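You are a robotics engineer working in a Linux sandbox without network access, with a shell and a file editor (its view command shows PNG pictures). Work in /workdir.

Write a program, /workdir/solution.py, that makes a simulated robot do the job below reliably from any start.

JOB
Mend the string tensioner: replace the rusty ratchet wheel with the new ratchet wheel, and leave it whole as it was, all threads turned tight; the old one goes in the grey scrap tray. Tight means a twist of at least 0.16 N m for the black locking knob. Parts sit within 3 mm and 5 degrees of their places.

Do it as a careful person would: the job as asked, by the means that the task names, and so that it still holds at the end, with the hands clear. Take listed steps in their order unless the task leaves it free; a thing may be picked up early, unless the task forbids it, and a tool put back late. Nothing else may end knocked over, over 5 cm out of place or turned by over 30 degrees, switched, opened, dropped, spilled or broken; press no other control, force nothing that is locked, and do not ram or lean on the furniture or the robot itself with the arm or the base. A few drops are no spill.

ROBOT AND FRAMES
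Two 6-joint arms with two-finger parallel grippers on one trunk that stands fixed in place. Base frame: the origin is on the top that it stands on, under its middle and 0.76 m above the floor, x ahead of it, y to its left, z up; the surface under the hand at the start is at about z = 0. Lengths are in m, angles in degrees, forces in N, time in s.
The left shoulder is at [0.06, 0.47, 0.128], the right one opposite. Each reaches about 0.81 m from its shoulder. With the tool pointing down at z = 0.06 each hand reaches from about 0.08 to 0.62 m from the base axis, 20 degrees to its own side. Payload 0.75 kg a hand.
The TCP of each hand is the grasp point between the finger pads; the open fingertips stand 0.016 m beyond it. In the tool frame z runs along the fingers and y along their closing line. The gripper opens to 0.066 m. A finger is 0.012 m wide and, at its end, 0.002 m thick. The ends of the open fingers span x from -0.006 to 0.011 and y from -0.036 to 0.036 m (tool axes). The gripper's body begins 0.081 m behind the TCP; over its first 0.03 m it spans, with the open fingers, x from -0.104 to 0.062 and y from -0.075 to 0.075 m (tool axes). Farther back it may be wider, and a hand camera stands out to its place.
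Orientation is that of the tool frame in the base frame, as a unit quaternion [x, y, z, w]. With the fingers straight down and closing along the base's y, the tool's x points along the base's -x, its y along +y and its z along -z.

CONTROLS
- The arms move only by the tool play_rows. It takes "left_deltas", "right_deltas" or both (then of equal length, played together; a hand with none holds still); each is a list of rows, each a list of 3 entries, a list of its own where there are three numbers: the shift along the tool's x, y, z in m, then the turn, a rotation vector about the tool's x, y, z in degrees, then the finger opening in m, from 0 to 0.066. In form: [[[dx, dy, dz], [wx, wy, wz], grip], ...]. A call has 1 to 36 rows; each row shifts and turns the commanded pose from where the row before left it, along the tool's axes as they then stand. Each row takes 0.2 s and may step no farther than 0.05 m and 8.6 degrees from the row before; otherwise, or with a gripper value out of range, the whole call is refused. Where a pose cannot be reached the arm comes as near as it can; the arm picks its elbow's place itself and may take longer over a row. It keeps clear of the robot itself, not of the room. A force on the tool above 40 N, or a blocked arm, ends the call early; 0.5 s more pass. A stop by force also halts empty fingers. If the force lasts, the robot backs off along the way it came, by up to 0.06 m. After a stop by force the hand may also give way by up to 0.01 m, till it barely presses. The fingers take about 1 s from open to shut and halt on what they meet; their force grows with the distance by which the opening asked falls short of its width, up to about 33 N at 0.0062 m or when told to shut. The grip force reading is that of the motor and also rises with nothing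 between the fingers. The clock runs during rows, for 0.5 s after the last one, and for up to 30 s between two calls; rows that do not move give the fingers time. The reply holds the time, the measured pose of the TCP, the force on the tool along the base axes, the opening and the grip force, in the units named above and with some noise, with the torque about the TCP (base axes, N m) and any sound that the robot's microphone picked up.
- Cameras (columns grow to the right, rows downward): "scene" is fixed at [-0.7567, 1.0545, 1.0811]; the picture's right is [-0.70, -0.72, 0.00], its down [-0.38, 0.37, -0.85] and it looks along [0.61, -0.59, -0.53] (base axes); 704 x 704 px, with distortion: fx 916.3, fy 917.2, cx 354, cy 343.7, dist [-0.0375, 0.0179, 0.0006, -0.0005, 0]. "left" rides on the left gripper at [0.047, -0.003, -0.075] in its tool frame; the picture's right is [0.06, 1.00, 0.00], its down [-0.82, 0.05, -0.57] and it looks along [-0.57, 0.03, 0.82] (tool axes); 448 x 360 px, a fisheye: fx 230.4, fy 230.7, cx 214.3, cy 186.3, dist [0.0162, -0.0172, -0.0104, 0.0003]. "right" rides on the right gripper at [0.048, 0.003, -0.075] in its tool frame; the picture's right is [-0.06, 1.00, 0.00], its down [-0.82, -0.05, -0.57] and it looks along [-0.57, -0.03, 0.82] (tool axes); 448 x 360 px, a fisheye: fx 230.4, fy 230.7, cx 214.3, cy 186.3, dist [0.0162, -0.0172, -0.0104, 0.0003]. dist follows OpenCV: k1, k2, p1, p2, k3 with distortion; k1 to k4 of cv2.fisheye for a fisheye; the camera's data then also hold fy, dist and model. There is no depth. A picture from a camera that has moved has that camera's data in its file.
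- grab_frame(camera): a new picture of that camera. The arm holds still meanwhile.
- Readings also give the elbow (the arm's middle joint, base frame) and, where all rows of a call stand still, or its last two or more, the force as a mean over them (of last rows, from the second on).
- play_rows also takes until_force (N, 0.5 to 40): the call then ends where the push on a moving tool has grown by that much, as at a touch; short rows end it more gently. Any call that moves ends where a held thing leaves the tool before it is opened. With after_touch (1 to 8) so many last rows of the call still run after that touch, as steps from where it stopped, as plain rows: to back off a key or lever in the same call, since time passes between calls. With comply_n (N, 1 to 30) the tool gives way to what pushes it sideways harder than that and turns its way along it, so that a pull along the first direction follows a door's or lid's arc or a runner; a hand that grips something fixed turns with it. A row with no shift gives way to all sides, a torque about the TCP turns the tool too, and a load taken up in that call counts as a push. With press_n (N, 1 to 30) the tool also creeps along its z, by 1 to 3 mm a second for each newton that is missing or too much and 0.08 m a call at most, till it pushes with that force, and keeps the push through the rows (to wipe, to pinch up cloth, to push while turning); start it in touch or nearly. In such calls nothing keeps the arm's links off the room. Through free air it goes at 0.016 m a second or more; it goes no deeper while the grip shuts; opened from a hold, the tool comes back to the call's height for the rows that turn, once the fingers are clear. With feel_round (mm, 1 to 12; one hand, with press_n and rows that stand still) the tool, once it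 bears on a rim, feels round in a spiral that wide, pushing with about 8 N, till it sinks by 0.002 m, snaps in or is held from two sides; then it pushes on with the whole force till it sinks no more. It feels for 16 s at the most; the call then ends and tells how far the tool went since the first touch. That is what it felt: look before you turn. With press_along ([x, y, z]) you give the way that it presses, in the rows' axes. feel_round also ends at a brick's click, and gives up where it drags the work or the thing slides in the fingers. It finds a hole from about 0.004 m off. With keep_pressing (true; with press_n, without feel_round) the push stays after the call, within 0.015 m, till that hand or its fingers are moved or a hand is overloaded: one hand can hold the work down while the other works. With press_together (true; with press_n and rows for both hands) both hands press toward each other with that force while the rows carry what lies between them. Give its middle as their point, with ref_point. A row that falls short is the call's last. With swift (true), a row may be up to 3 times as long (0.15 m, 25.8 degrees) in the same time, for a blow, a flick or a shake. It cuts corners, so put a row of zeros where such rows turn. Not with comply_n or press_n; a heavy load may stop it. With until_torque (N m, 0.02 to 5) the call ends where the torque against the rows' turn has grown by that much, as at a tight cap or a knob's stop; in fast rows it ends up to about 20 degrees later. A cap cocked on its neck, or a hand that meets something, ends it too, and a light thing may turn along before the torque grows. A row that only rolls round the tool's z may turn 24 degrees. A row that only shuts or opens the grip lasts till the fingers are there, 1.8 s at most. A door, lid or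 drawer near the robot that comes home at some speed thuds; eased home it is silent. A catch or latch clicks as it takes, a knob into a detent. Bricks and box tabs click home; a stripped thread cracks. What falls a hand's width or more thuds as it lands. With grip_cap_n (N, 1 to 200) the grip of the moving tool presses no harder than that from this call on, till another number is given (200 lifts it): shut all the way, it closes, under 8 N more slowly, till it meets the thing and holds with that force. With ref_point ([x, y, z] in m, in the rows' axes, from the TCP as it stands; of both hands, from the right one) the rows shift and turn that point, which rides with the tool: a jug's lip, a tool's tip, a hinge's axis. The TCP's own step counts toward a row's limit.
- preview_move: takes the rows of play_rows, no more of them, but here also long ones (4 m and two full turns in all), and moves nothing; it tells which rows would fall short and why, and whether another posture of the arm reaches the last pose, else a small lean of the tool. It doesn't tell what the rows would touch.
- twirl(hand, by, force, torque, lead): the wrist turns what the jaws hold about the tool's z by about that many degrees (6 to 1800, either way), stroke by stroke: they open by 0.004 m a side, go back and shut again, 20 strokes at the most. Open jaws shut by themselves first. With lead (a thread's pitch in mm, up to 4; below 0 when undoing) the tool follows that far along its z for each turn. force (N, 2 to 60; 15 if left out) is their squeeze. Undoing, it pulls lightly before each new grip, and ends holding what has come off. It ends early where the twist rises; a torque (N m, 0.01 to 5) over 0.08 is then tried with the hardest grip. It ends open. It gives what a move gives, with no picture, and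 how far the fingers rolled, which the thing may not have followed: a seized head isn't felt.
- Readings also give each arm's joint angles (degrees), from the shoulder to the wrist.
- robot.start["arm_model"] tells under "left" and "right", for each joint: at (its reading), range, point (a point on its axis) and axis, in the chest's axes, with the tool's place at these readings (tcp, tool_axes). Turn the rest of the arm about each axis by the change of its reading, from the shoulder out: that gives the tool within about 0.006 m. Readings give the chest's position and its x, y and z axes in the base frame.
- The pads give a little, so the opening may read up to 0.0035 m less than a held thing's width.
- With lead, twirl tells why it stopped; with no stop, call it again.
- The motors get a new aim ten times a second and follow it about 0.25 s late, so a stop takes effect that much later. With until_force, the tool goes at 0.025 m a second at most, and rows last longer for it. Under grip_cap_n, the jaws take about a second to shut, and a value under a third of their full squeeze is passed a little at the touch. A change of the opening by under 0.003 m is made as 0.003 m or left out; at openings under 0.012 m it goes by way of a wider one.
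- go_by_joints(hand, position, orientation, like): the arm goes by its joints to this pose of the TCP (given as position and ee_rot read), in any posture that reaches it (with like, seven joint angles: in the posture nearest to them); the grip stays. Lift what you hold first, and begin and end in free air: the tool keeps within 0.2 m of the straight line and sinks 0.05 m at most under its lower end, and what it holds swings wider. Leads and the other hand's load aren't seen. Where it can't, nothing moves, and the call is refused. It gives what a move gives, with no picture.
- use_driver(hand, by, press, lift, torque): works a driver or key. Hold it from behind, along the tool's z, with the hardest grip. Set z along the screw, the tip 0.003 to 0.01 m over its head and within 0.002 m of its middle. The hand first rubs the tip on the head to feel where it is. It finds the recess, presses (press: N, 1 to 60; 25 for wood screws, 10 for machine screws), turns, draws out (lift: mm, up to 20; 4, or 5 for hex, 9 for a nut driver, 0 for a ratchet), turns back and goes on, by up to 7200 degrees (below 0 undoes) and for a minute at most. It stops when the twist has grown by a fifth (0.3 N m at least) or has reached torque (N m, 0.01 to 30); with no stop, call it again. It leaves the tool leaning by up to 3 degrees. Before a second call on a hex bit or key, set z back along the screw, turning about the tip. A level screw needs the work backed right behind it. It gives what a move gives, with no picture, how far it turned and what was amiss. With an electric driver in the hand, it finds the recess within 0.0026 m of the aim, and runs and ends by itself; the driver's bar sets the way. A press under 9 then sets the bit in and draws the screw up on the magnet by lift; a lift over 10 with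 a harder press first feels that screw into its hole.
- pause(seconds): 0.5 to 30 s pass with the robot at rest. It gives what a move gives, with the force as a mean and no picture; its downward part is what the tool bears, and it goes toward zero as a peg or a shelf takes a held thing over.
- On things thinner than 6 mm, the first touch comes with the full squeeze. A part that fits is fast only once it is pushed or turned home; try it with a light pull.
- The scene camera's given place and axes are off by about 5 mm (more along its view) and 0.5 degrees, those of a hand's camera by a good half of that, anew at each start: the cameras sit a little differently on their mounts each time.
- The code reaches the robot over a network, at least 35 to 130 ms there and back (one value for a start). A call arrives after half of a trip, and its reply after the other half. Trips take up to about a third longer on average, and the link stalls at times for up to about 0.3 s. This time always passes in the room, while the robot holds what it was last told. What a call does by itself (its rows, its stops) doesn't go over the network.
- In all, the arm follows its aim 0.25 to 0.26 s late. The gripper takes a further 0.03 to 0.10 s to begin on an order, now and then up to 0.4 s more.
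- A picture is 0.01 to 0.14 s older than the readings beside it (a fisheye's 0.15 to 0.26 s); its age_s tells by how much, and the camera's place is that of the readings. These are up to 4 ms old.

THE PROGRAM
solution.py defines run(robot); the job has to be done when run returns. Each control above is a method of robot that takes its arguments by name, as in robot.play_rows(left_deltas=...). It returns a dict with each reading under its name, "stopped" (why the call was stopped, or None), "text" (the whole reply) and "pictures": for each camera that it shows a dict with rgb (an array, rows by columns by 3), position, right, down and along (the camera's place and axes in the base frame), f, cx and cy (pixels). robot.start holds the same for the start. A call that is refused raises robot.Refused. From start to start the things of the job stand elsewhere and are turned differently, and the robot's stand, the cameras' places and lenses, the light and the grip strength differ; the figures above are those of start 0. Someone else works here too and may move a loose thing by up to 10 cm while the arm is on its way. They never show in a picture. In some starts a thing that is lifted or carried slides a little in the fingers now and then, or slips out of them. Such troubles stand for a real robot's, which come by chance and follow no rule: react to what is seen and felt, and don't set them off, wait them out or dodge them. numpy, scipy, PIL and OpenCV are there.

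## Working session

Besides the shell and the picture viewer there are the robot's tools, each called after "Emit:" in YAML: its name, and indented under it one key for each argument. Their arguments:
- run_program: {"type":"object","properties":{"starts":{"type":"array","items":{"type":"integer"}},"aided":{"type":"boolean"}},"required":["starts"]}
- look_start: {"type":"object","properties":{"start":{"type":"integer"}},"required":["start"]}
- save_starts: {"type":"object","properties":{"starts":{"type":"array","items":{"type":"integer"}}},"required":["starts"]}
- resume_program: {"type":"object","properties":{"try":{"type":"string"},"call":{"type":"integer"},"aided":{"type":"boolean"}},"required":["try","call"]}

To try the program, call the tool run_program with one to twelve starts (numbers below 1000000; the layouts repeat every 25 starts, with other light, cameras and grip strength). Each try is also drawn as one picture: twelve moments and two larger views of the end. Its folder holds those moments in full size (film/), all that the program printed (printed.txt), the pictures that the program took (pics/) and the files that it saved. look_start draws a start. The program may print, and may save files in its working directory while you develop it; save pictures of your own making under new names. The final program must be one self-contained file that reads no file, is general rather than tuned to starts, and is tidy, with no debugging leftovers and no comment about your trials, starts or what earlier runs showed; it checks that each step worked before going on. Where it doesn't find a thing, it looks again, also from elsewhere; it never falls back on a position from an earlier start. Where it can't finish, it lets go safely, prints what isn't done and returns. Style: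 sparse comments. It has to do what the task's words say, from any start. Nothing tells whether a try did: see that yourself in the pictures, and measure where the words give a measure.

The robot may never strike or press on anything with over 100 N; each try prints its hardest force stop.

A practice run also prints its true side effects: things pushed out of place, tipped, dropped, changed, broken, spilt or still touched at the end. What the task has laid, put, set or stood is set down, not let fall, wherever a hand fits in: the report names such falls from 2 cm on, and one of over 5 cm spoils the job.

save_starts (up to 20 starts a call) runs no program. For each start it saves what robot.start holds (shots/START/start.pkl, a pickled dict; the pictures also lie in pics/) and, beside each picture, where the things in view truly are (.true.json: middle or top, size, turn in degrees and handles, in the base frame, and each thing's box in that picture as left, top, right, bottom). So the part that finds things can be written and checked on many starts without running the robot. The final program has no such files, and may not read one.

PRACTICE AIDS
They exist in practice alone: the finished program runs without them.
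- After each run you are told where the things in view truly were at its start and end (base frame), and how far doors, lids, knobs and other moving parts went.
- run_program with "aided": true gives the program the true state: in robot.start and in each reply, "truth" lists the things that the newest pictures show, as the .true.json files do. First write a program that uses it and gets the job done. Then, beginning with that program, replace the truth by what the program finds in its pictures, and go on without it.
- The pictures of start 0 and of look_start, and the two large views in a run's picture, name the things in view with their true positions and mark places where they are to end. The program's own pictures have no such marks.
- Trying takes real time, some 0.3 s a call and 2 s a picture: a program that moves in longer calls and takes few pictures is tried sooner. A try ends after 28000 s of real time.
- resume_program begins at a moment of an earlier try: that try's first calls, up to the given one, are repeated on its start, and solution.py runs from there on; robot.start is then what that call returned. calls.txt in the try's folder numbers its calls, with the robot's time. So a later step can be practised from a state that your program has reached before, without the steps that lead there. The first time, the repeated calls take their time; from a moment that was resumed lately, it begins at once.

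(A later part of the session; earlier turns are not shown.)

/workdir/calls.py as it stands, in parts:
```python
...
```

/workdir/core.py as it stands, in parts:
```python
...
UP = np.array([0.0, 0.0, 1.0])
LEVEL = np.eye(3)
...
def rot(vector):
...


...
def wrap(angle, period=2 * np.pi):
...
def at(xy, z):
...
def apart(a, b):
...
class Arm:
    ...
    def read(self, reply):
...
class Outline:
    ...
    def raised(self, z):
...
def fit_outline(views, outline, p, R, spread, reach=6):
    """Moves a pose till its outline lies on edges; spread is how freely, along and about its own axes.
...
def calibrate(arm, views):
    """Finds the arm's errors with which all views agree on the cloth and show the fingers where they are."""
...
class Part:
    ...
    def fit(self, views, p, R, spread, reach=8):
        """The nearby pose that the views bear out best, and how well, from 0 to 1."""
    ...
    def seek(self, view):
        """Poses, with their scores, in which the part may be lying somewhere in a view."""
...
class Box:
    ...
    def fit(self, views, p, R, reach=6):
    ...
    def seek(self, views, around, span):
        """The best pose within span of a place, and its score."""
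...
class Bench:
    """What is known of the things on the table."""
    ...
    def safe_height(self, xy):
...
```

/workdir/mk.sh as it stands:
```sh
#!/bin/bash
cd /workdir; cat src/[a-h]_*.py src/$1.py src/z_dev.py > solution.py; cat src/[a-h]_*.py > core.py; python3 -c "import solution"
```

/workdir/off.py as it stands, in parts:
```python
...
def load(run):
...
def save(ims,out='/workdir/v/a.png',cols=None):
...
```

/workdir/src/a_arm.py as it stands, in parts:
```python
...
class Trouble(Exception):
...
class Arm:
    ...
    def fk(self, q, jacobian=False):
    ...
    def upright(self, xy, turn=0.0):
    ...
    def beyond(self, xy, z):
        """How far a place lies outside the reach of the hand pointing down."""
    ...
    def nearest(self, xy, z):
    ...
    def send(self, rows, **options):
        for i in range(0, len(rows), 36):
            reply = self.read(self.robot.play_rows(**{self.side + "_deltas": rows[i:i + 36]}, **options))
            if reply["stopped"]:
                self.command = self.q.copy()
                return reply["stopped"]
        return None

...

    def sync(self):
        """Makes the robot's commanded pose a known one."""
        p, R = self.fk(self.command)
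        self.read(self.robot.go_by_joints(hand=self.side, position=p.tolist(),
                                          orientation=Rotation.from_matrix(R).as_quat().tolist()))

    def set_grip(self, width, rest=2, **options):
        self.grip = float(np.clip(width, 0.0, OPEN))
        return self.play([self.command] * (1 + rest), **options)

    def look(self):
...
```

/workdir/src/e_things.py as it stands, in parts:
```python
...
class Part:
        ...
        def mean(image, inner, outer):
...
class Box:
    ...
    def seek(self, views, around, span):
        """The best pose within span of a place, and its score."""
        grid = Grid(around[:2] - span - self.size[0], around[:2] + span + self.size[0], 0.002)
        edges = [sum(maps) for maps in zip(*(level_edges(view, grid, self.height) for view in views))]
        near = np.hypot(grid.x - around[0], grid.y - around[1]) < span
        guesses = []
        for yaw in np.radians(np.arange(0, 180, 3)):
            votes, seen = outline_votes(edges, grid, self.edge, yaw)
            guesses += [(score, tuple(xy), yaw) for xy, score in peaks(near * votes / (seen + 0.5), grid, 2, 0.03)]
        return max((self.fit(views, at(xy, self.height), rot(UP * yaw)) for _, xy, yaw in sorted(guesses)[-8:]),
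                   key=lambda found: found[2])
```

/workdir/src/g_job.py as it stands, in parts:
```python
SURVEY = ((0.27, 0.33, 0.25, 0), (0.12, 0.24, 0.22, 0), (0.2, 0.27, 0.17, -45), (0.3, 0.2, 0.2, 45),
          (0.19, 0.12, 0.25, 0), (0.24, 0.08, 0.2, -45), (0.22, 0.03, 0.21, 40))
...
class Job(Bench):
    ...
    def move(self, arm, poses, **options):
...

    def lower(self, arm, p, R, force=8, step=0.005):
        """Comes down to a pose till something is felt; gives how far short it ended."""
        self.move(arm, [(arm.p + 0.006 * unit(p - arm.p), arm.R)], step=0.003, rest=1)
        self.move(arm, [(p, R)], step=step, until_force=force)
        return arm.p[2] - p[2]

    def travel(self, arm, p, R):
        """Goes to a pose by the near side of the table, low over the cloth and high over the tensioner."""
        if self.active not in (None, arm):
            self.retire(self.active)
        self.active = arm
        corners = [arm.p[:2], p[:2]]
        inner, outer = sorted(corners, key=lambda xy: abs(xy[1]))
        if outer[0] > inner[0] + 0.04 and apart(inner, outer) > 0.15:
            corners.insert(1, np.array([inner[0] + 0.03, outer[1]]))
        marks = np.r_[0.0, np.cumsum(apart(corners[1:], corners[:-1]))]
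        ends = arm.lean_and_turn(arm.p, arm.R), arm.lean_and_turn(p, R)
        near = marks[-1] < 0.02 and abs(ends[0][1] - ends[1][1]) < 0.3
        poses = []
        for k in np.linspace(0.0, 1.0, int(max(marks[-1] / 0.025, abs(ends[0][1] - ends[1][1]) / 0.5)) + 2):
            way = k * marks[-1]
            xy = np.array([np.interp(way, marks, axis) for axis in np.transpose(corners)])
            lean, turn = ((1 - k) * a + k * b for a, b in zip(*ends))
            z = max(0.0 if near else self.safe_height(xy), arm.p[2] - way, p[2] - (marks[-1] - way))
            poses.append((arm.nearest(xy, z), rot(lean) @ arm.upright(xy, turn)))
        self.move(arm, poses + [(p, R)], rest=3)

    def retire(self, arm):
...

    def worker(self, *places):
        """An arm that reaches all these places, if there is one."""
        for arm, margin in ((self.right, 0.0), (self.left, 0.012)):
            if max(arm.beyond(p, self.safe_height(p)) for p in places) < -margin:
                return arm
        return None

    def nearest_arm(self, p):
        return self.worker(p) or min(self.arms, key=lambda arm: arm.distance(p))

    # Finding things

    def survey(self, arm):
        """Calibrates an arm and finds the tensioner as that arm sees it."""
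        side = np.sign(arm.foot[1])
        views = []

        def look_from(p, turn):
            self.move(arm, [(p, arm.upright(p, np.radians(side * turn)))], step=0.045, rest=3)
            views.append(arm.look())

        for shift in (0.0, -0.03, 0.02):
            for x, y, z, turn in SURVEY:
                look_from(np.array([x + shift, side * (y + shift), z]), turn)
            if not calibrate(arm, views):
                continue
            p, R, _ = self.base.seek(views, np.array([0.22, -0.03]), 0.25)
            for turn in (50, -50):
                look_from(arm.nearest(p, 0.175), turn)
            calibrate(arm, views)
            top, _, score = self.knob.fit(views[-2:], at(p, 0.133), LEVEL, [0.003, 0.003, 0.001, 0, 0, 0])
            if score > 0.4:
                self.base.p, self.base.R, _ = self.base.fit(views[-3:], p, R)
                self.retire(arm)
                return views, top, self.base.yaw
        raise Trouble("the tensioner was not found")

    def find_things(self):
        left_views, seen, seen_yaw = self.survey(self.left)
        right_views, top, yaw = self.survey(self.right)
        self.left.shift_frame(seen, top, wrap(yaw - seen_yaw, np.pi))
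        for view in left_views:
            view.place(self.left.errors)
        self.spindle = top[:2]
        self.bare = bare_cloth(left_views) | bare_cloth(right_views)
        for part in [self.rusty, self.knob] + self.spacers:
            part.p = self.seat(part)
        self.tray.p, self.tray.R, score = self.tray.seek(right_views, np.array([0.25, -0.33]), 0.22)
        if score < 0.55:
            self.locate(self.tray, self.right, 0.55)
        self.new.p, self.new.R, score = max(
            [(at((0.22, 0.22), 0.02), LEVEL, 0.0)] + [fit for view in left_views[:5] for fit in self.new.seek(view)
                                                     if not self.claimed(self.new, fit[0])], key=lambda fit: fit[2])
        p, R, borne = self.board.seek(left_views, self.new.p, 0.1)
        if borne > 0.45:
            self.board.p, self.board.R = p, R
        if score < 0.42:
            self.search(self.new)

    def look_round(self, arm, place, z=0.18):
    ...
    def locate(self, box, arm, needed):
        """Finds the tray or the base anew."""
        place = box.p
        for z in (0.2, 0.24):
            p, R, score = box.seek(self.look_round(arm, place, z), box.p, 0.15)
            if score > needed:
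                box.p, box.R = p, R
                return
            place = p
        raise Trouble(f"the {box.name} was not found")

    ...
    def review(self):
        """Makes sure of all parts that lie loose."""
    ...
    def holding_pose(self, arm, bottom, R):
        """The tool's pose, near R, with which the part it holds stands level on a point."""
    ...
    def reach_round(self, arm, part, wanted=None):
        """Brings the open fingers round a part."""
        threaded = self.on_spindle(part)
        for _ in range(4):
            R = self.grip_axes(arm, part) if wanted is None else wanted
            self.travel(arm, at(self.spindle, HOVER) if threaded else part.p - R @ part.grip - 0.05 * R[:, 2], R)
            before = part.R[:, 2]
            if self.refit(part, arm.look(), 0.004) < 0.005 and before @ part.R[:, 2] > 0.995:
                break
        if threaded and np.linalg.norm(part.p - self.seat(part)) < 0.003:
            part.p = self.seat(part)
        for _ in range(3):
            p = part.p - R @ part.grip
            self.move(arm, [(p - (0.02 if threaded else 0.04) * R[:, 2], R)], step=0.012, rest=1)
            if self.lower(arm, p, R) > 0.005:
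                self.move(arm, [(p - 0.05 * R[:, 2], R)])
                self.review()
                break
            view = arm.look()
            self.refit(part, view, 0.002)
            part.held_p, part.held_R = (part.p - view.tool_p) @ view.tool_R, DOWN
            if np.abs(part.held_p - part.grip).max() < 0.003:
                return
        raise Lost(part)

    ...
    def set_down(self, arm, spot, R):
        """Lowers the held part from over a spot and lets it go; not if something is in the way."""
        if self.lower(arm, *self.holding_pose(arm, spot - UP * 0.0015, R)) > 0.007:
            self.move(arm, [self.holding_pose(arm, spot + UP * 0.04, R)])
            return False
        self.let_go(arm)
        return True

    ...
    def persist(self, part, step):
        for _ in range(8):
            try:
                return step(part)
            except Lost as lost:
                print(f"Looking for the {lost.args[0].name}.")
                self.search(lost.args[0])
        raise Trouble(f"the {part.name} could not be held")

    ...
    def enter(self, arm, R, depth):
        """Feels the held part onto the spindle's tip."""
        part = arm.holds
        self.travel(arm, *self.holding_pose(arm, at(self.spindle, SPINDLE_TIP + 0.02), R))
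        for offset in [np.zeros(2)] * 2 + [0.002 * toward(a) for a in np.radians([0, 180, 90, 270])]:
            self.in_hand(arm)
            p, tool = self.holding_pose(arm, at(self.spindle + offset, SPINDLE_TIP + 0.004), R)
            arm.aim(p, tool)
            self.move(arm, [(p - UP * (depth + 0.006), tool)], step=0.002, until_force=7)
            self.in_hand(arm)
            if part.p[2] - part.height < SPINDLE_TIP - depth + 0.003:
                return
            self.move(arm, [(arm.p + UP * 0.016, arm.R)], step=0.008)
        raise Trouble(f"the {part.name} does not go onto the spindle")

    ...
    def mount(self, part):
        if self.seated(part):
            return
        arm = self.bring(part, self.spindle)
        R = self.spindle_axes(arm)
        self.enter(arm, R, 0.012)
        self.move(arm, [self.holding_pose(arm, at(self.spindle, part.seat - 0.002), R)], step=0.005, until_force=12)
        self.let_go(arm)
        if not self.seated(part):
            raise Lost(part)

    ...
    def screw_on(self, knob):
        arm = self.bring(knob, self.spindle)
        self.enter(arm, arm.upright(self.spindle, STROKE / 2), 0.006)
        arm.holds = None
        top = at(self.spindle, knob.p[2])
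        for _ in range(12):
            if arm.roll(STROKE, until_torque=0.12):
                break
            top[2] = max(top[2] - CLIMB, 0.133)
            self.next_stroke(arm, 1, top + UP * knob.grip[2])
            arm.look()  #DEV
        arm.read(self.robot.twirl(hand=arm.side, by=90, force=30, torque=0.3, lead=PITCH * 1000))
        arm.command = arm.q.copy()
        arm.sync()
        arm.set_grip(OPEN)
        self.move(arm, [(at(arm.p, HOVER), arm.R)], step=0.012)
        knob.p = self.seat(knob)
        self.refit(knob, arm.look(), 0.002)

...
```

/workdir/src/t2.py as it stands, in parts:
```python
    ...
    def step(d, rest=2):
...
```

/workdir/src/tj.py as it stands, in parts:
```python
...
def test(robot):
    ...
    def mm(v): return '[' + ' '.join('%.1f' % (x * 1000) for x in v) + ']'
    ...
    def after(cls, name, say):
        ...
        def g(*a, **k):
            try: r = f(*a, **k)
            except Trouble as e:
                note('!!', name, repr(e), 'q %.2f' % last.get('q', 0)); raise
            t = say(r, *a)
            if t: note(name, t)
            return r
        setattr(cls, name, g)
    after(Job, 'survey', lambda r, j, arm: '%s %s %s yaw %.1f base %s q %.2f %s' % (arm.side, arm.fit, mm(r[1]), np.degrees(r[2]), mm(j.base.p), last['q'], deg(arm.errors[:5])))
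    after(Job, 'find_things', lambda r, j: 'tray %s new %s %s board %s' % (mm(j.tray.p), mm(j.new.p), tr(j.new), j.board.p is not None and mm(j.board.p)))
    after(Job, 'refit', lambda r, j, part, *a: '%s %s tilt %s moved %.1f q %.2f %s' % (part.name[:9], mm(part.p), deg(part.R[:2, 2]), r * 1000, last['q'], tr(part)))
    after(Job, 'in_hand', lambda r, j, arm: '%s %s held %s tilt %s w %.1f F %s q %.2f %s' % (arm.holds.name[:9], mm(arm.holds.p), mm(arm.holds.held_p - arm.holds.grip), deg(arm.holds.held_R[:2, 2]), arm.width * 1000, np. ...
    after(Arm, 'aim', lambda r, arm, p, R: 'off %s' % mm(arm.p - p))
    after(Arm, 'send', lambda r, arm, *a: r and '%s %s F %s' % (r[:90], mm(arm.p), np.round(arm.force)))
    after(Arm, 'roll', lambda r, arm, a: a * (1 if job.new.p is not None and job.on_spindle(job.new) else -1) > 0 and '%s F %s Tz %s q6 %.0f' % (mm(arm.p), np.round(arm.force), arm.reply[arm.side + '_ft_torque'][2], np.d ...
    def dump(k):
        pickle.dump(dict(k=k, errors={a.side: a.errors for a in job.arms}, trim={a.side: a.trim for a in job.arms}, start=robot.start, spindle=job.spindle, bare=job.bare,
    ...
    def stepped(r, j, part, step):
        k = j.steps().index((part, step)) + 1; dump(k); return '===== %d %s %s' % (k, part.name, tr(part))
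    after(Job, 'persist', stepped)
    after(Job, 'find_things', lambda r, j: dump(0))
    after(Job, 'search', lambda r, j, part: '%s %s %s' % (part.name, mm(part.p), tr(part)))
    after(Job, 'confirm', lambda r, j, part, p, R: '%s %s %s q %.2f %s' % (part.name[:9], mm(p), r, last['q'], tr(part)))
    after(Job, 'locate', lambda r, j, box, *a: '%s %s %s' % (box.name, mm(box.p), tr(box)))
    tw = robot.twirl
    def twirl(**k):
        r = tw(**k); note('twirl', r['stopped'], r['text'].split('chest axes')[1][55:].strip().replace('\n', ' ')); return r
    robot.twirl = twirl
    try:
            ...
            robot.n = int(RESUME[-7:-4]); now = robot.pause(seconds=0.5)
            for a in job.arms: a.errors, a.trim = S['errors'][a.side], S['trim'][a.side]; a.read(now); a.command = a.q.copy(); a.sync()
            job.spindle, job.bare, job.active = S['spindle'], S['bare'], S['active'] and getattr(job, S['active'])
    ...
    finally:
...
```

```bash
cd /workdir && python3 - <<'E'
import pickle
st,log=pickle.load(open('runs/016_start24/log.pkl','rb'))
print(log[133][2]['stopped']); print([(n,r['time']) for n,k,r in log[:2]], log[1][2]['text'].split('chest axes')[1][60:], st['right_position'], log[1][2]['right_position'])
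E
python3 calls.py 016_start24 133 137; grep -E "survey|find_things" runs/016_start{2,24}/notes.txt | cut -d: -f2 | cut -c1-170; grep -E "roll|in_hand" runs/016_start24/notes.txt | head -12 | cut -c1-150
```

```text
stopped in row 10 (right hand): the force on the tool changed by as much as was asked; the commanded pose now lies on the row's line, as far along as the tool got
[('go_by_joints', 0.8), ('go_by_joints', 1.6)]  [0.3481, -0.4618, 0.2858] [0.3479, -0.4619, 0.2858]
133 play_ 4 dz 6.0  t 267.9 [ 298.8 -198.8   54.4] [-1.1  0.6  3.2] w 47.3 
134 play_ 10 dz 36.5 {'until_force': 8} t 270.5 [ 295.2 -200.1   18.8] [-0.2 -1.1  0.1] w 47.3 stopped in row 10 (right hand): the force on the tool change
135 play_ 4 dz 0.0  t 271.9 [ 295.2 -200.1   18.8] [-0.5 -0.4 -0.4] w 47.3 
136 play_ 3 dz 0.0  t 273.3 [ 294.8 -199.8   18.7] [ 1.   1.3 -0.3] w 65.9 
137 play_ 5 dz -51.4  t 274.9 [ 297.6 -197.2   59.4] [-0.7  1.2 -6.3] w 65.9 
 21    41 survey left (36, np.float64(0.22770399205111835), True) [188.8 -25.7 134.6] yaw 121.7 base [189.2 -27.2 19.0] q 0.68 [-0.5 0.2 2.6 1.0 -5.8]
 40    80 survey right (35, np.float64(0.2663807495697202), True) [208.9 -24.7 132.8] yaw 121.8 base [209.4 -25.3 19.0] q 0.62 [0.1 -0.2 -2.4 -1.0 1.9]
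 40    80 find_things tray [238.8 -276.3 31.0] new [210.9 229.7 25.7] T[198.0 234.0 15.0] t17 board [152.8 222.3 8.0]
 21    42 survey left (36, np.float64(0.21559591412053758), True) [184.7 -106.7 134.1] yaw 98.3 base [185.2 -109.1 19.0] q 0.61 [0.1 -0.5 -3.8 -0.3 -2.2]
 40    81 survey right (36, np.float64(0.2540562183858258), True) [169.0 -109.2 132.3] yaw 97.5 base [169.1 -109.7 19.0] q 0.72 [-0.1 0.2 0.6 -0.5 -2.6]
 40    81 find_things tray [287.9 -322.4 31.0] new [221.5 224.0 25.8] T[223.0 224.0 16.0] t0 board [221.6 225.1 8.0]
 48   102 roll [169.1 -108.7 134.7] F [-2. -3.  2.] Tz 0.01 q6 -163
 53   114 roll [169.4 -108.0 139.8] F [2. 7. 0.] Tz -0.04 q6 -162
 58   124 roll [169.6 -108.0 140.7] F [2. 6. 0.] Tz -0.08 q6 -162
 62   135 roll [168.9 -108.6 141.8] F [-0. -4. -3.] Tz -0.03 q6 -162
 66   145 roll [168.9 -109.1 142.5] F [2. 6. 6.] Tz -0.04 q6 -162
 72   158 roll [168.7 -109.3 143.8] F [-1. -3. -0.] Tz -0.09 q6 -162
 79   173 roll [168.9 -108.3 145.3] F [0. 3. 5.] Tz -0.02 q6 -162
 84   182 in_hand black loc [73.3 -209.9 64.5] held [-1.7 0.7 1.6] tilt [0.8 -0.0] w 32.7 F [0. 1. 4.] q 0.83 T[73.0 -212.0 51.0] t1
100   210 in_hand red hand  [120.8 -264.0 59.6] held [1.5 0.7 0.3] tilt [-0.4 -0.3] w 51.0 F [0. 2. 3.] q 0.81 T[121.0 -266.0 50.0] t0
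116   238 in_hand white nyl [181.6 -301.6 60.5] held [1.6 0.6 -2.2] tilt [1.3 0.0] w 25.1 F [-0.  1.  4.] q 0.82 T[182.0 -303.0 52.0] t0
132   266 in_hand blue drum [299.4 -201.7 55.1] held [1.3 0.6 0.2] tilt [-0.7 -0.1] w 47.3 F [0. 1. 3.] q 0.82 T[299.0 -204.0 47.0] t0
```

```bash
cd /workdir && cat > an28.py <<'E'
from off import *
import sys
S={}
for run in ('016_start4','016_start17','016_start2','016_start24'):
    arms,V,st,log=load(run)
    for h in arms:
        vs=[v for v in V if v.arm is arms[h]][:9]
        if len(vs)<9: continue
        ok=calibrate(arms[h],vs[:7]);B=Bench();p,R,q=B.base.seek(vs[:7],np.array([.22,-.03]),.25)
        calibrate(arms[h],vs);k=B.parts[-1].fit(vs[-2:],at(p,.133),LEVEL,[.003,.003,.001,0,0,0]);b=B.base.fit(vs[-3:],p,R)
        print(run,h,ok,p*1000,'q %.2f'%q,'knob',k[0]*1000,'%.2f'%k[2],'base',b[0]*1000,'%.2f'%b[2],vs[-1].truth['tensioner base']['centre'])
        S[run,h]=vs
pickle.dump(S,open('v/S2.pkl','wb'))
save([v.rgb for v in S['016_start4','right'][3:]],cols=3)
E
python3 an28.py
```

```text
016_start4 left True [226.61  36.85  19.  ] q 0.55 knob [226.91  38.5  133.51] 0.58 base [227.12  37.29  19.  ] 0.57 [0.229, 0.041, 0.061]
016_start4 right True [ 371.28 -152.62   19.  ] q 0.46 knob [ 368.64 -152.79  133.14] 0.05 base [ 376.61 -149.95   19.  ] 0.25 [0.229, 0.041, 0.061]
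016_start17 left True [ 311.59 -102.97   19.  ] q 0.57 knob [312.26 -99.97 132.77] 0.00 base [ 312.08 -101.23   19.  ] 0.54 [0.306, -0.106, 0.061]
016_start2 left True [189.92 -28.34  19.  ] q 0.53 knob [188.8  -25.71 134.55] 0.68 base [189.26 -27.22  19.  ] 0.67 [0.2, -0.021, 0.061]
016_start2 right True [210.04 -25.07  19.  ] q 0.55 knob [208.89 -24.71 132.78] 0.62 base [209.38 -25.31  19.  ] 0.70 [0.2, -0.021, 0.061]
016_start24 left True [ 184.98 -112.79   19.  ] q 0.45 knob [ 184.65 -106.68  134.08] 0.62 base [ 185.18 -109.1    19.  ] 0.59 [0.169, -0.111, 0.061]
016_start24 right True [ 169.48 -109.79   19.  ] q 0.55 knob [ 169.02 -109.17  132.31] 0.72 base [ 169.12 -109.72   19.  ] 0.69 [0.169, -0.111, 0.061]
```

View /workdir/v/a.png

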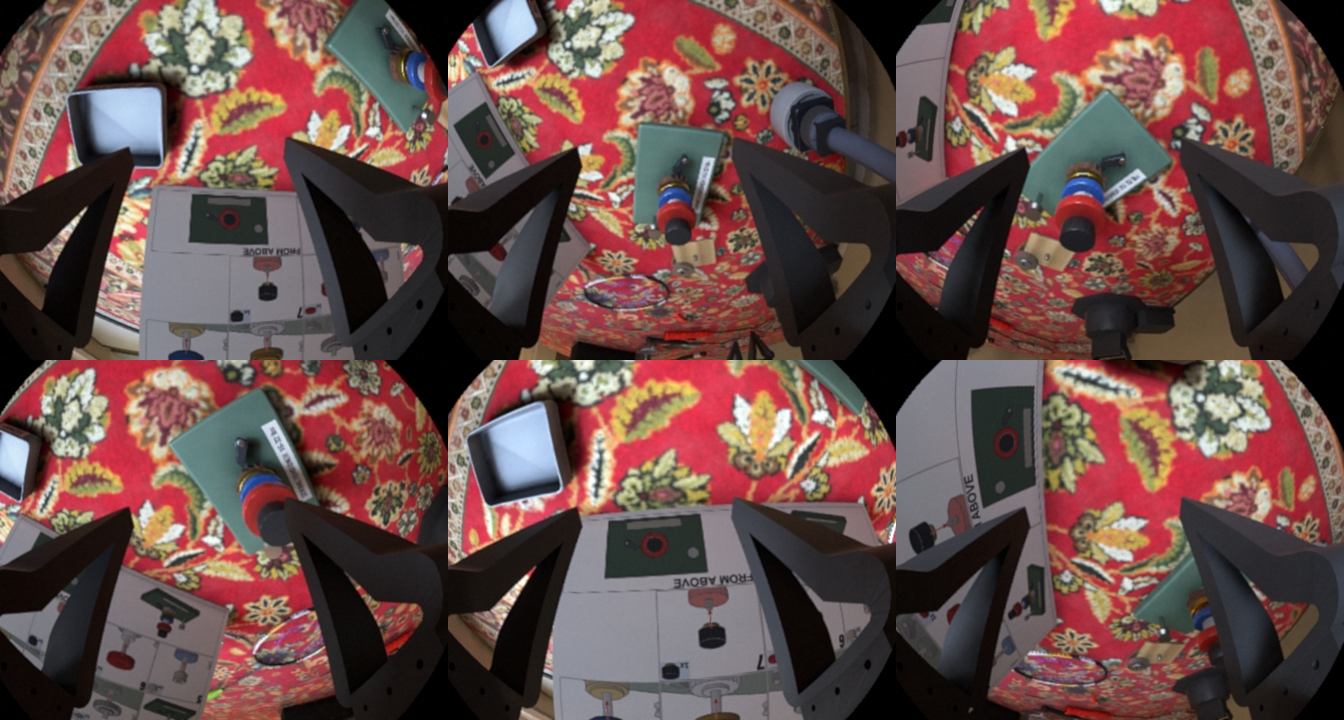

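```bash
cd /workdir && python3 - <<'E'
s=open('src/e_things.py').read()
old=s[s.index('''        return max((self.fit(views, at(xy, self.height)'''):]
s=s.replace(old,'''        distinct = []
        for _, xy, yaw in sorted(guesses, reverse=True):
            if len(distinct) < 8 and all(apart(xy, a) > 0.012 or abs(wrap(yaw - b, np.pi)) > 0.15 for a, b in distinct):
                distinct.append((xy, yaw))
        return sorted((self.fit(views, at(xy, self.height), rot(UP * yaw)) for xy, yaw in distinct),
                      key=lambda fit: -fit[2])
''').replace('"""The best pose within span of a place, and its score."""','"""Poses within span of a place, with their scores, the best first."""')
open('src/e_things.py','w').write(s)
E
./mk.sh tj; cat > an29.py <<'E'
from off import *
S=pickle.load(open('v/S2.pkl','rb'));S1=pickle.load(open('v/S.pkl','rb'))
for s in S1: S[s,'right']=S1[s]['right']
B=Bench();knob=B.parts[-1];red=B.parts[-2]
for key,vs in S.items():
    vs=vs[:7];c=vs[-1].truth['tensioner base']['centre'];o=[]
    for p,R,q in B.base.seek(vs,np.array([.22,-.03]),.25):
        k=[knob.fit([v],at(p,.133),LEVEL,[.004,.004,.001,0,0,0])[2] for v in vs]
        kk=knob.fit(vs,at(p,.133),LEVEL,[.004,.004,.001,0,0,0])
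        b=fit_outline(vs,knob.outline+red.outline.raised(-.026),at(p,.133),LEVEL,[.004,.004,.001,0,0,0],8)
        o.append('%s%.2f/%.2f/%.2f'%('*' if apart(p,c)<.02 else '',q,np.mean(sorted(k)[-2:]),b[2]))
    print(key,' '.join(o[:6]))
E
python3 an29.py
```

```text
('016_start4', 'left') *0.55/0.70/0.43 *0.55/0.70/0.43 0.34/0.19/0.12 0.34/0.19/0.14 0.34/0.14/0.17 0.33/0.03/0.19
('016_start4', 'right') 0.48/0.24/0.17 *0.44/0.84/0.49 0.42/0.07/0.13 0.35/0.17/0.14 0.35/0.04/0.20 0.24/0.35/0.23
('016_start17', 'left') *0.57/0.58/0.43 *0.57/0.57/0.43 *0.56/0.57/0.43 0.44/0.12/0.21 0.43/0.13/0.22 0.34/0.11/0.23
('016_start2', 'left') *0.55/0.67/0.46 0.36/0.29/0.17 0.32/0.20/0.18 *0.30/0.31/0.19 0.27/0.38/0.20 0.25/0.13/0.22
('016_start2', 'right') *0.56/0.78/0.51 0.37/0.13/0.11 0.32/0.05/0.15 0.30/0.26/0.13 *0.29/0.78/0.51 0.25/0.22/0.14
('016_start24', 'left') *0.43/0.72/0.46 *0.42/0.72/0.46 0.34/0.17/0.21 0.32/0.02/0.23 0.31/0.00/0.18 0.31/0.13/0.24
('016_start24', 'right') *0.55/0.84/0.53 *0.55/0.84/0.53 0.46/0.18/0.11 0.46/0.23/0.12 0.36/0.24/0.19 0.35/0.19/0.14
(2, 'right') *0.56/0.80/0.50 0.36/0.12/0.11 0.33/0.05/0.16 0.33/0.22/0.11 0.31/0.26/0.13 *0.29/0.77/0.50
(8, 'right') *0.60/0.80/0.54 0.40/0.16/0.14 0.40/0.06/0.15 *0.38/0.80/0.54 0.26/0.14/0.20 0.24/0.11/0.12
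(15, 'right') *0.54/0.90/0.52 0.39/0.35/0.19 0.36/0.10/0.15 0.32/0.12/0.13 0.26/0.17/0.19 0.24/0.00/0.25
(24, 'right') *0.55/0.83/0.53 *0.55/0.83/0.53 0.43/0.22/0.12 0.40/0.02/0.16 0.37/0.15/0.20 0.34/0.16/0.14
(3, 'right') *0.48/0.86/0.52 0.41/0.11/0.18 0.36/0.06/0.19 0.28/0.20/0.12 0.27/0.31/0.20 0.21/0.04/0.29
(22, 'right') *0.53/0.85/0.52 0.41/0.19/0.13 0.37/0.29/0.18 0.36/0.19/0.13 0.36/0.22/0.13 0.34/0.15/0.13
(17, 'right') *0.60/0.75/0.52 *0.60/0.75/0.52 0.45/0.09/0.11 0.41/0.10/0.13 0.34/0.22/0.15 0.33/0.26/0.52
```

```bash
cd /workdir && python3 - <<'E'
s=open('src/a_arm.py').read()
s=s.replace('''            if reply["stopped"]:
                self.command = self.q.copy()
                return reply["stopped"]''','''            if reply["stopped"]:
                self.sync()
                return reply["stopped"]''')
old=s[s.index("    def sync(self):"):s.index("    def set_grip")]
s=s.replace(old,'''    def sync(self):
        """Makes the robot's commanded pose a known one: the pose that the arm is in."""
        self.command = self.q.copy()
        p, R = self.fk(self.command)
        self.read(self.robot.go_by_joints(hand=self.side, position=p.tolist(), like=self.reply[self.side + "_joint angles"],
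                                          orientation=Rotation.from_matrix(R).as_quat().tolist()))

''')
open('src/a_arm.py','w').write(s)

s=open('src/g_job.py').read()
old=s[s.index("    def lower(self"):s.index("    def travel(self")]
s=s.replace(old,'''    def lower(self, arm, p, R, force=8):
        """Comes down to a pose; False if something is in the way. Joint friction alone can stop it once or twice."""
        for more in (0, 3, 5):
            if not self.move(arm, [(p, R)], step=0.005, until_force=force + more) or arm.p[2] < p[2] + 0.005:
                return True
        return False

''')
old=s[s.index("    def worker(self"):s.index("    # Finding things")]
s=s.replace(old,'''    def nearest_arm(self, *places):
        return min(self.arms, key=lambda arm: max(map(arm.distance, places)) - 0.03 * (arm is self.right))

    def worker(self, *places):
        """An arm that reaches all these places, if there is one."""
        arm = self.nearest_arm(*places)
        margin = 0.012 * (arm is self.left)
        return arm if all(arm.beyond(p, self.safe_height(p)) < -margin for p in places) else None

''')
old=s[s.index("    def survey(self, arm):"):s.index("        self.left.shift_frame")]
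s=s.replace(old,'''    def survey(self, arm, around, span):
        """Calibrates an arm and finds the tensioner as that arm sees it."""
        side, views = np.sign(arm.foot[1]), []

        def look_from(p, turn):
            self.move(arm, [(p, arm.upright(p, np.radians(side * turn)))], step=0.045, rest=3)
            views.append(arm.look())

        def knob_over(p, views):
            return self.knob.fit(views, at(p, 0.133), LEVEL, [0.004, 0.004, 0.001, 0, 0, 0])

        def knob_score(p):
            return np.mean(sorted(knob_over(p, [view])[2] for view in views)[-2:])

        for shift in (0.0, -0.03, -0.015):
            for x, y, z, turn in SURVEY:
                look_from(np.array([x + shift, side * (y + shift), z]), turn)
            if not calibrate(arm, views):
                continue
            p, R, score = max(self.base.seek(views, around, span), key=lambda fit: fit[2] + knob_score(fit[0]))
            if score + knob_score(p) < 0.88:
                continue
            for turn in (50, -50) if arm.beyond(p, 0.175) < 0.03 else (10, -10):
                look_from(arm.nearest(p, 0.175), turn)
            calibrate(arm, views)
            top, _, score = knob_over(p, views[-2:])
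            if score > 0.35:
                self.base.p, self.base.R, _ = self.base.fit(views[-3:], p, R)
                self.retire(arm)
                return views, top, self.base.yaw
        raise Trouble("the tensioner was not found")

    def find_things(self):
        left_views, seen, seen_yaw = self.survey(self.left, np.array([0.22, -0.03]), 0.25)
        right_views, top, yaw = self.survey(self.right, seen, 0.12)
''')
s=s.replace("self.tray.seek(right_views, np.array([0.25, -0.33]), 0.22)","self.tray.seek(right_views, np.array([0.25, -0.33]), 0.22)[0]")
s=s.replace("self.board.seek(left_views, self.new.p, 0.1)","self.board.seek(left_views, self.new.p, 0.1)[0]")
s=s.replace("box.seek(self.look_round(arm, place, z), box.p, 0.15)","box.seek(self.look_round(arm, place, z), box.p, 0.15)[0]")
s=s.replace('''            self.move(arm, [(p - (0.02 if threaded else 0.04) * R[:, 2], R)], step=0.012, rest=1)
            if self.lower(arm, p, R) > 0.005:
                self.move(arm, [(p - 0.05 * R[:, 2], R)])
                self.review()
                break
''','''            self.move(arm, [(p - (0.015 if threaded else 0.035) * R[:, 2], R)], step=0.012)
            if threaded:
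                self.move(arm, [(p, R)], step=0.005)
            elif not self.lower(arm, p, R):
                self.move(arm, [(p - 0.05 * R[:, 2], R)])
                self.review()
                break
''')
s=s.replace('''        if self.lower(arm, *self.holding_pose(arm, spot - UP * 0.0015, R)) > 0.007:
''','''        self.move(arm, [(arm.p - UP * 0.008, arm.R)], step=0.004)
        if not self.lower(arm, *self.holding_pose(arm, spot - UP * 0.001, R)):
''')
s=s.replace('''        arm.command = arm.q.copy()
        arm.sync()''','''        arm.sync()''')
s=s.replace('''        self.move(arm, [self.holding_pose(arm, at(self.spindle, part.seat - 0.002), R)], step=0.005, until_force=12)
''','''        self.lower(arm, *self.holding_pose(arm, at(self.spindle, part.seat - 0.002), R), force=10)
''')
s=s.replace('''            self.move(arm, [(p - UP * (depth + 0.006), tool)], step=0.002, until_force=7)
''','''            self.move(arm, [(p - UP * (depth + 0.006), tool)], step=0.002, until_force=8)
''')
s=s.replace('''        for _ in range(8):
            try:
                return step(part)''','''        for _ in range(6):
            try:
                return step(part)''')
open('src/g_job.py','w').write(s)
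s=open('src/tj.py').read()
s=s.replace("lambda r, j, arm: '%s %s %s yaw","lambda r, j, arm, *a: '%s %s %s yaw").replace("r[:90]","r[8:18] + r[32:60]").replace("a.command = a.q.copy(); a.sync()","a.sync()")
s=s.replace("    after(Job, 'persist', stepped)","    after(Job, 'persist', stepped)\n    srch = Job.search\n    def limited(j, part):\n        last['s'] = last.get('s', 0) + 1\n        if last['s'] > 5: raise Trouble('dev limit')\n        return srch(j, part)\n    Job.search = limited")
s=s.replace("    after(Arm, 'aim',","    after(Job, 'lower', lambda r, j, arm, p, R: '%s off %s F %s' % (r, mm(arm.p - p), np.round(arm.force)))\n    after(Arm, 'aim',")
open('src/tj.py','w').write(s)
E
./mk.sh tj; cat > brief.sh <<'E'
#!/bin/bash
for d in /workdir/runs/$1*; do echo "## $(basename $d)"; grep -E '!!|search|locate|twirl|lower False' $d/notes.txt | cut -c1-${2:-170} | head -${3:-9}; tail -1 $d/notes.txt | cut -c1-130; done
E
chmod +x brief.sh
```

```text
(no output)
```

Emit:
run_program:
  starts: [2,4,17,24]
  aided: true

```text
start 2: the program ran to its end; ended at 688 s after 333 calls; force stops 0; side effects: none; picture: runs/017_start2/film.png
truly, at the start (base frame, m): tensioner base middle [0.2, -0.021, 0.061], turned -57.0 degrees; new ratchet wheel middle [0.198, 0.234, 0.015], turned 53.0 degrees; brass drum half middle [0.2, -0.021, 0.052], turned -57.0 degrees; blue drum half middle [0.2, -0.021, 0.066], turned -57.0 degrees; white nylon collar middle [0.2, -0.021, 0.081], turned -57.0 degrees; red hand wheel middle [0.2, -0.021, 0.098], turned -57.0 degrees; black locking knob middle [0.2, -0.021, 0.12], turned -57.0 degrees; rusty ratchet wheel middle [0.2, -0.021, 0.038], turned -57.0 degrees; winder scrap top [0.235, -0.272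, 0.004], turned -56.0 degrees; grey scrap tray middle [0.235, -0.272, 0.016], turned -56.0 degrees; tensioner leaflet middle [0.441, -0.108, 0.133], turned -90.0 degrees; purple racket string middle [0.54, 0.457, 0.001]; string hook middle [0.303, 0.603, 0.006], turned 96.0 degrees; stringing awl middle [0.296, 0.667, 0.006], turned 70.0 degrees; torn-off packet strip middle [0.515, 0.664, 0.0], its own corners [[0.564, 0.639, 0.0], [0.569, 0.658, 0.0], [0.465, 0.688, 0.0], [0.46, 0.67, 0.0]], 100% lying open; green-grip racket middle [0.599, 0.344, 0.011], turned 86.0 degrees
truly, at the end (base frame, m): tensioner base middle [0.2, -0.021, 0.061], turned -57.0 degrees; new ratchet wheel middle [0.2, -0.021, 0.038], turned 0.0 degrees; brass drum half middle [0.2, -0.022, 0.052], turned -62.0 degrees; blue drum half middle [0.2, -0.022, 0.066], turned -59.0 degrees; white nylon collar middle [0.199, -0.021, 0.081], turned -57.0 degrees; red hand wheel middle [0.2, -0.021, 0.098], turned -54.0 degrees; black locking knob middle [0.2, -0.021, 0.12], turned 80.0 degrees; rusty ratchet wheel middle [0.234, -0.271, 0.012], turned -146.0 degrees; winder scrap top [0.235, -0.272, 0.004], turned -56.0 degrees; grey scrap tray middle [0.235, -0.272, 0.016], turned -56.0 degrees; spare part board middle [0.141, 0.226, 0.01], turned -113.0 degrees; string hook middle [0.303, 0.603, 0.006], turned 96.0 degrees; tensioner leaflet middle [0.441, -0.108, 0.133], turned -90.0 degrees; purple racket string middle [0.54, 0.457, 0.001]
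done

start 4: the program ran to its end; ended at 836 s after 411 calls; force stops 0; side effects: none; picture: runs/017_start4/film.png
truly, at the start (base frame, m): tensioner base middle [0.229, 0.041, 0.061], turned -119.0 degrees; new ratchet wheel middle [0.297, 0.283, 0.015], turned 126.0 degrees; brass drum half middle [0.229, 0.041, 0.052], turned -119.0 degrees; blue drum half middle [0.229, 0.041, 0.066], turned -119.0 degrees; white nylon collar middle [0.229, 0.041, 0.081], turned -119.0 degrees; red hand wheel middle [0.229, 0.041, 0.098], turned -119.0 degrees; black locking knob middle [0.229, 0.041, 0.12], turned -119.0 degrees; rusty ratchet wheel middle [0.229, 0.041, 0.038], turned -119.0 degrees; winder scrap top [0.343, -0.312, 0.004], turned -93.0 degrees; spare part board middle [0.255, 0.25, 0.01], turned -99.0 degrees; tensioner leaflet middle [0.543, -0.074, 0.133], turned -93.0 degrees; grey scrap tray middle [0.343, -0.312, 0.016], turned -93.0 degrees
truly, at the end (base frame, m): tensioner base middle [0.23, 0.041, 0.061], turned -119.0 degrees; new ratchet wheel middle [0.23, 0.041, 0.038], turned 108.0 degrees; brass drum half middle [0.23, 0.041, 0.052], turned -114.0 degrees; blue drum half middle [0.23, 0.041, 0.066], turned -117.0 degrees; white nylon collar middle [0.23, 0.041, 0.081], turned -138.0 degrees; red hand wheel middle [0.23, 0.041, 0.098], turned -118.0 degrees; black locking knob middle [0.23, 0.041, 0.12], turned 19.0 degrees; rusty ratchet wheel middle [0.344, -0.305, 0.012], turned 178.0 degrees; winder scrap top [0.343, -0.312, 0.004], turned -93.0 degrees; spare part board middle [0.255, 0.25, 0.01], turned -99.0 degrees; grey scrap tray middle [0.343, -0.312, 0.016], turned -93.0 degrees; string hook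 middle [0.403, 0.603, 0.006], turned 96.0 degrees; stringing awl middle [0.396, 0.667, 0.006], turned 70.0 degrees
Looking for the rusty ratchet wheel.
Looking for the rusty ratchet wheel.
done

start 17: the program ran to its end; ended at 612 s after 299 calls; force stops 0; side effects: none; picture: runs/017_start17/film.png
truly, at the start (base frame, m): tensioner base middle [0.306, -0.106, 0.061], turned -128.0 degrees; new ratchet wheel middle [0.295, 0.156, 0.014], turned 71.0 degrees; brass drum half middle [0.306, -0.106, 0.052], turned -128.0 degrees; blue drum half middle [0.306, -0.106, 0.066], turned -128.0 degrees; white nylon collar middle [0.306, -0.106, 0.081], turned -128.0 degrees; red hand wheel middle [0.306, -0.106, 0.098], turned -128.0 degrees; black locking knob middle [0.306, -0.106, 0.12], turned -128.0 degrees; rusty ratchet wheel middle [0.306, -0.106, 0.038], turned -128.0 degrees; winder scrap top [0.334, -0.359, 0.004], turned -99.0 degrees; grey scrap tray middle [0.334, -0.359, 0.016], turned -99.0 degrees; string hook middle [0.453, 0.553, 0.006], turned 96.0 degrees; stringing awl middle [0.446, 0.617, 0.006], turned 70.0 degrees; purple racket string middle [0.69, 0.407, 0.001]; spare part board middle [0.265, 0.198, 0.01], turned -63.0 degrees; torn-off packet strip middle [0.665, 0.614, 0.0], its own corners [[0.714, 0.589, 0.0], [0.719, 0.608, 0.0], [0.615, 0.638, 0.0], [0.61, 0.62, 0.0]], 100% lying open; tensioner leaflet middle [0.587, -0.086, 0.133], turned -82.0 degrees
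truly, at the end (base frame, m): tensioner base middle [0.306, -0.106, 0.061], turned -128.0 degrees; new ratchet wheel middle [0.092, -0.025, 0.008], turned 85.0 degrees; brass drum half middle [0.111, -0.264, 0.007], turned -101.0 degrees; blue drum half middle [0.168, -0.182, 0.007], turned -176.0 degrees; white nylon collar middle [0.04, -0.174, 0.008], turned -8.0 degrees; red hand wheel middle [0.109, -0.125, 0.009], turned -96.0 degrees; black locking knob middle [0.096, -0.196, 0.013], turned -113.0 degrees; rusty ratchet wheel middle [0.336, -0.357, 0.012], turned 173.0 degrees; spare part board middle [0.265, 0.198, 0.01], turned -63.0 degrees; stringing awl middle [0.446, 0.617, 0.006], turned 70.0 degrees; string hook middle [0.453, 0.553, 0.006], turned 96.0 degrees; grey scrap tray middle [0.334, -0.359, 0.016], turned -99.0 degrees
Looking for the new ratchet wheel.
Looking for the new ratchet wheel.
Looking for the new ratchet wheel.
Looking for the new ratchet wheel.
Looking for the new ratchet wheel.
Looking for the new ratchet wheel.
<run_path>.Trouble: dev limit ['persist', 'mount', 'bring', 'take', 'reach_round', 'run', 'test', 'run', 'persist', 'limited']

start 24: the program ran to its end; ended at 661 s after 334 calls; force stops 0; side effects: none; picture: runs/017_start24/film.png
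truly, at the start (base frame, m): tensioner base middle [0.169, -0.111, 0.061], turned -83.0 degrees; new ratchet wheel middle [0.223, 0.224, 0.016], turned -82.0 degrees; brass drum half middle [0.169, -0.111, 0.052], turned -83.0 degrees; blue drum half middle [0.169, -0.111, 0.066], turned -83.0 degrees; white nylon collar middle [0.169, -0.111, 0.081], turned -83.0 degrees; red hand wheel middle [0.169, -0.111, 0.098], turned -83.0 degrees; black locking knob middle [0.169, -0.111, 0.12], turned -83.0 degrees; rusty ratchet wheel middle [0.169, -0.111, 0.038], turned -83.0 degrees; winder scrap top [0.289, -0.325, 0.004], turned -80.0 degrees; string hook middle [0.403, 0.603, 0.006], turned 96.0 degrees; grey scrap tray middle [0.289, -0.325, 0.016], turned -80.0 degrees; stringing awl middle [0.396, 0.667, 0.006], turned 70.0 degrees; purple racket string middle [0.64, 0.457, 0.001]; torn-off packet strip middle [0.614, 0.664, 0.0], its own corners [[0.663, 0.64, 0.0], [0.669, 0.658, 0.0], [0.565, 0.688, 0.0], [0.56, 0.67, 0.0]], 100% lying open; spare part board middle [0.223, 0.224, 0.01], turned -82.0 degrees; clipper lever middle [0.508, 0.772, 0.013], turned to -0.0 degrees (shut 0.0, open 16.0)
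truly, at the end (base frame, m): tensioner base middle [0.169, -0.111, 0.061], turned -83.0 degrees; new ratchet wheel middle [0.17, -0.111, 0.038], turned -158.0 degrees; brass drum half middle [0.296, -0.204, 0.007], turned -64.0 degrees; blue drum half middle [0.183, -0.311, 0.007], turned 180.0 degrees; white nylon collar middle [0.039, -0.157, 0.008], turned -71.0 degrees; red hand wheel middle [0.119, -0.263, 0.009], turned -99.0 degrees; black locking knob middle [0.073, -0.209, 0.013], turned 22.0 degrees; rusty ratchet wheel middle [0.291, -0.323, 0.012], turned -170.0 degrees; winder scrap top [0.289, -0.325, 0.004], turned -80.0 degrees; spare part board middle [0.223, 0.223, 0.01], turned -82.0 degrees; grey scrap tray middle [0.289, -0.325, 0.016], turned -80.0 degrees; tensioner leaflet middle [0.511, -0.106, 0.133], turned -88.0 degrees; string hook middle [0.403, 0.603, 0.006], turned 96.0 degrees; stringing awl middle [0.396, 0.667, 0.006], turned 70.0 degrees
truly, parts that move: clipper lever turns from 0 (shut) to 16 (open) degrees: -0 at the start, -0 to -0 on the way, -0 at the end
Looking for the new ratchet wheel.
Looking for the new ratchet wheel.
Looking for the new ratchet wheel.
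Looking for the new ratchet wheel.
Looking for the new ratchet wheel.
Looking for the new ratchet wheel.
<run_path>.Trouble: dev limit ['persist', 'mount', 'run', 'test', 'run', 'persist', 'limited']
```

```bash
cd /workdir; ./brief.sh 017 260
```

```text
## 017_start17
185   359 !! refit Lost(<<run_path>.Part object at 0x7fed78bec910>) q 0.08
195   388 search new ratchet wheel [100.2 -31.4 16.9] T[92.0 -25.0 8.0] t0
216   434 search new ratchet wheel [100.2 -31.1 16.8] T[92.0 -25.0 8.0] t0
239   485 search new ratchet wheel [100.1 -31.1 16.1] T[92.0 -25.0 8.0] t0
262   538 search new ratchet wheel [100.2 -30.9 16.3] T[92.0 -25.0 8.0] t0
285   589 search new ratchet wheel [100.2 -31.0 15.9] T[92.0 -25.0 8.0] t0
298   612 !! search Trouble('dev limit') q 0.61
298   612 !! persist Trouble('dev limit') q 0.61
298   612 !! persist Trouble('dev limit') q 0.61
## 017_start2
327   678 twirl the twist at the wrist rose to the torque asked for ingers rolled: 11.0 strokes: 2 stopped: the twist at the wrist rose to the torque asked for
331   682 persist ===== 12 black locking knob T[200.0 -21.0 120.0] t0
## 017_start24
191   377 search new ratchet wheel [222.5 225.3 23.5] T[223.0 224.0 16.0] t0
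212   423 search new ratchet wheel [222.4 225.7 23.2] T[223.0 224.0 16.0] t0
233   469 search new ratchet wheel [222.5 225.4 23.8] T[223.0 224.0 16.0] t0
254   515 search new ratchet wheel [222.6 225.5 23.5] T[223.0 224.0 16.0] t0
276   562 search new ratchet wheel [223.2 224.9 23.7] T[224.0 223.0 16.0] t0
333   661 !! search Trouble('dev limit') q 0.46
333   661 !! persist Trouble('dev limit') q 0.46
333   661 !! persist Trouble('dev limit') q 0.46
## 017_start4
173   348 search rusty ratchet wheel [227.5 42.9 46.9] T[230.0 41.0 38.0] t0
207   440 search rusty ratchet wheel [227.6 42.6 45.9] T[230.0 41.0 38.0] t0
405   826 twirl the twist at the wrist rose to the torque asked for ingers rolled: 0.0 strokes: 2 stopped: the twist at the wrist rose to the torque asked for
409   830 persist ===== 12 black locking knob T[230.0 41.0 120.0] t0
```

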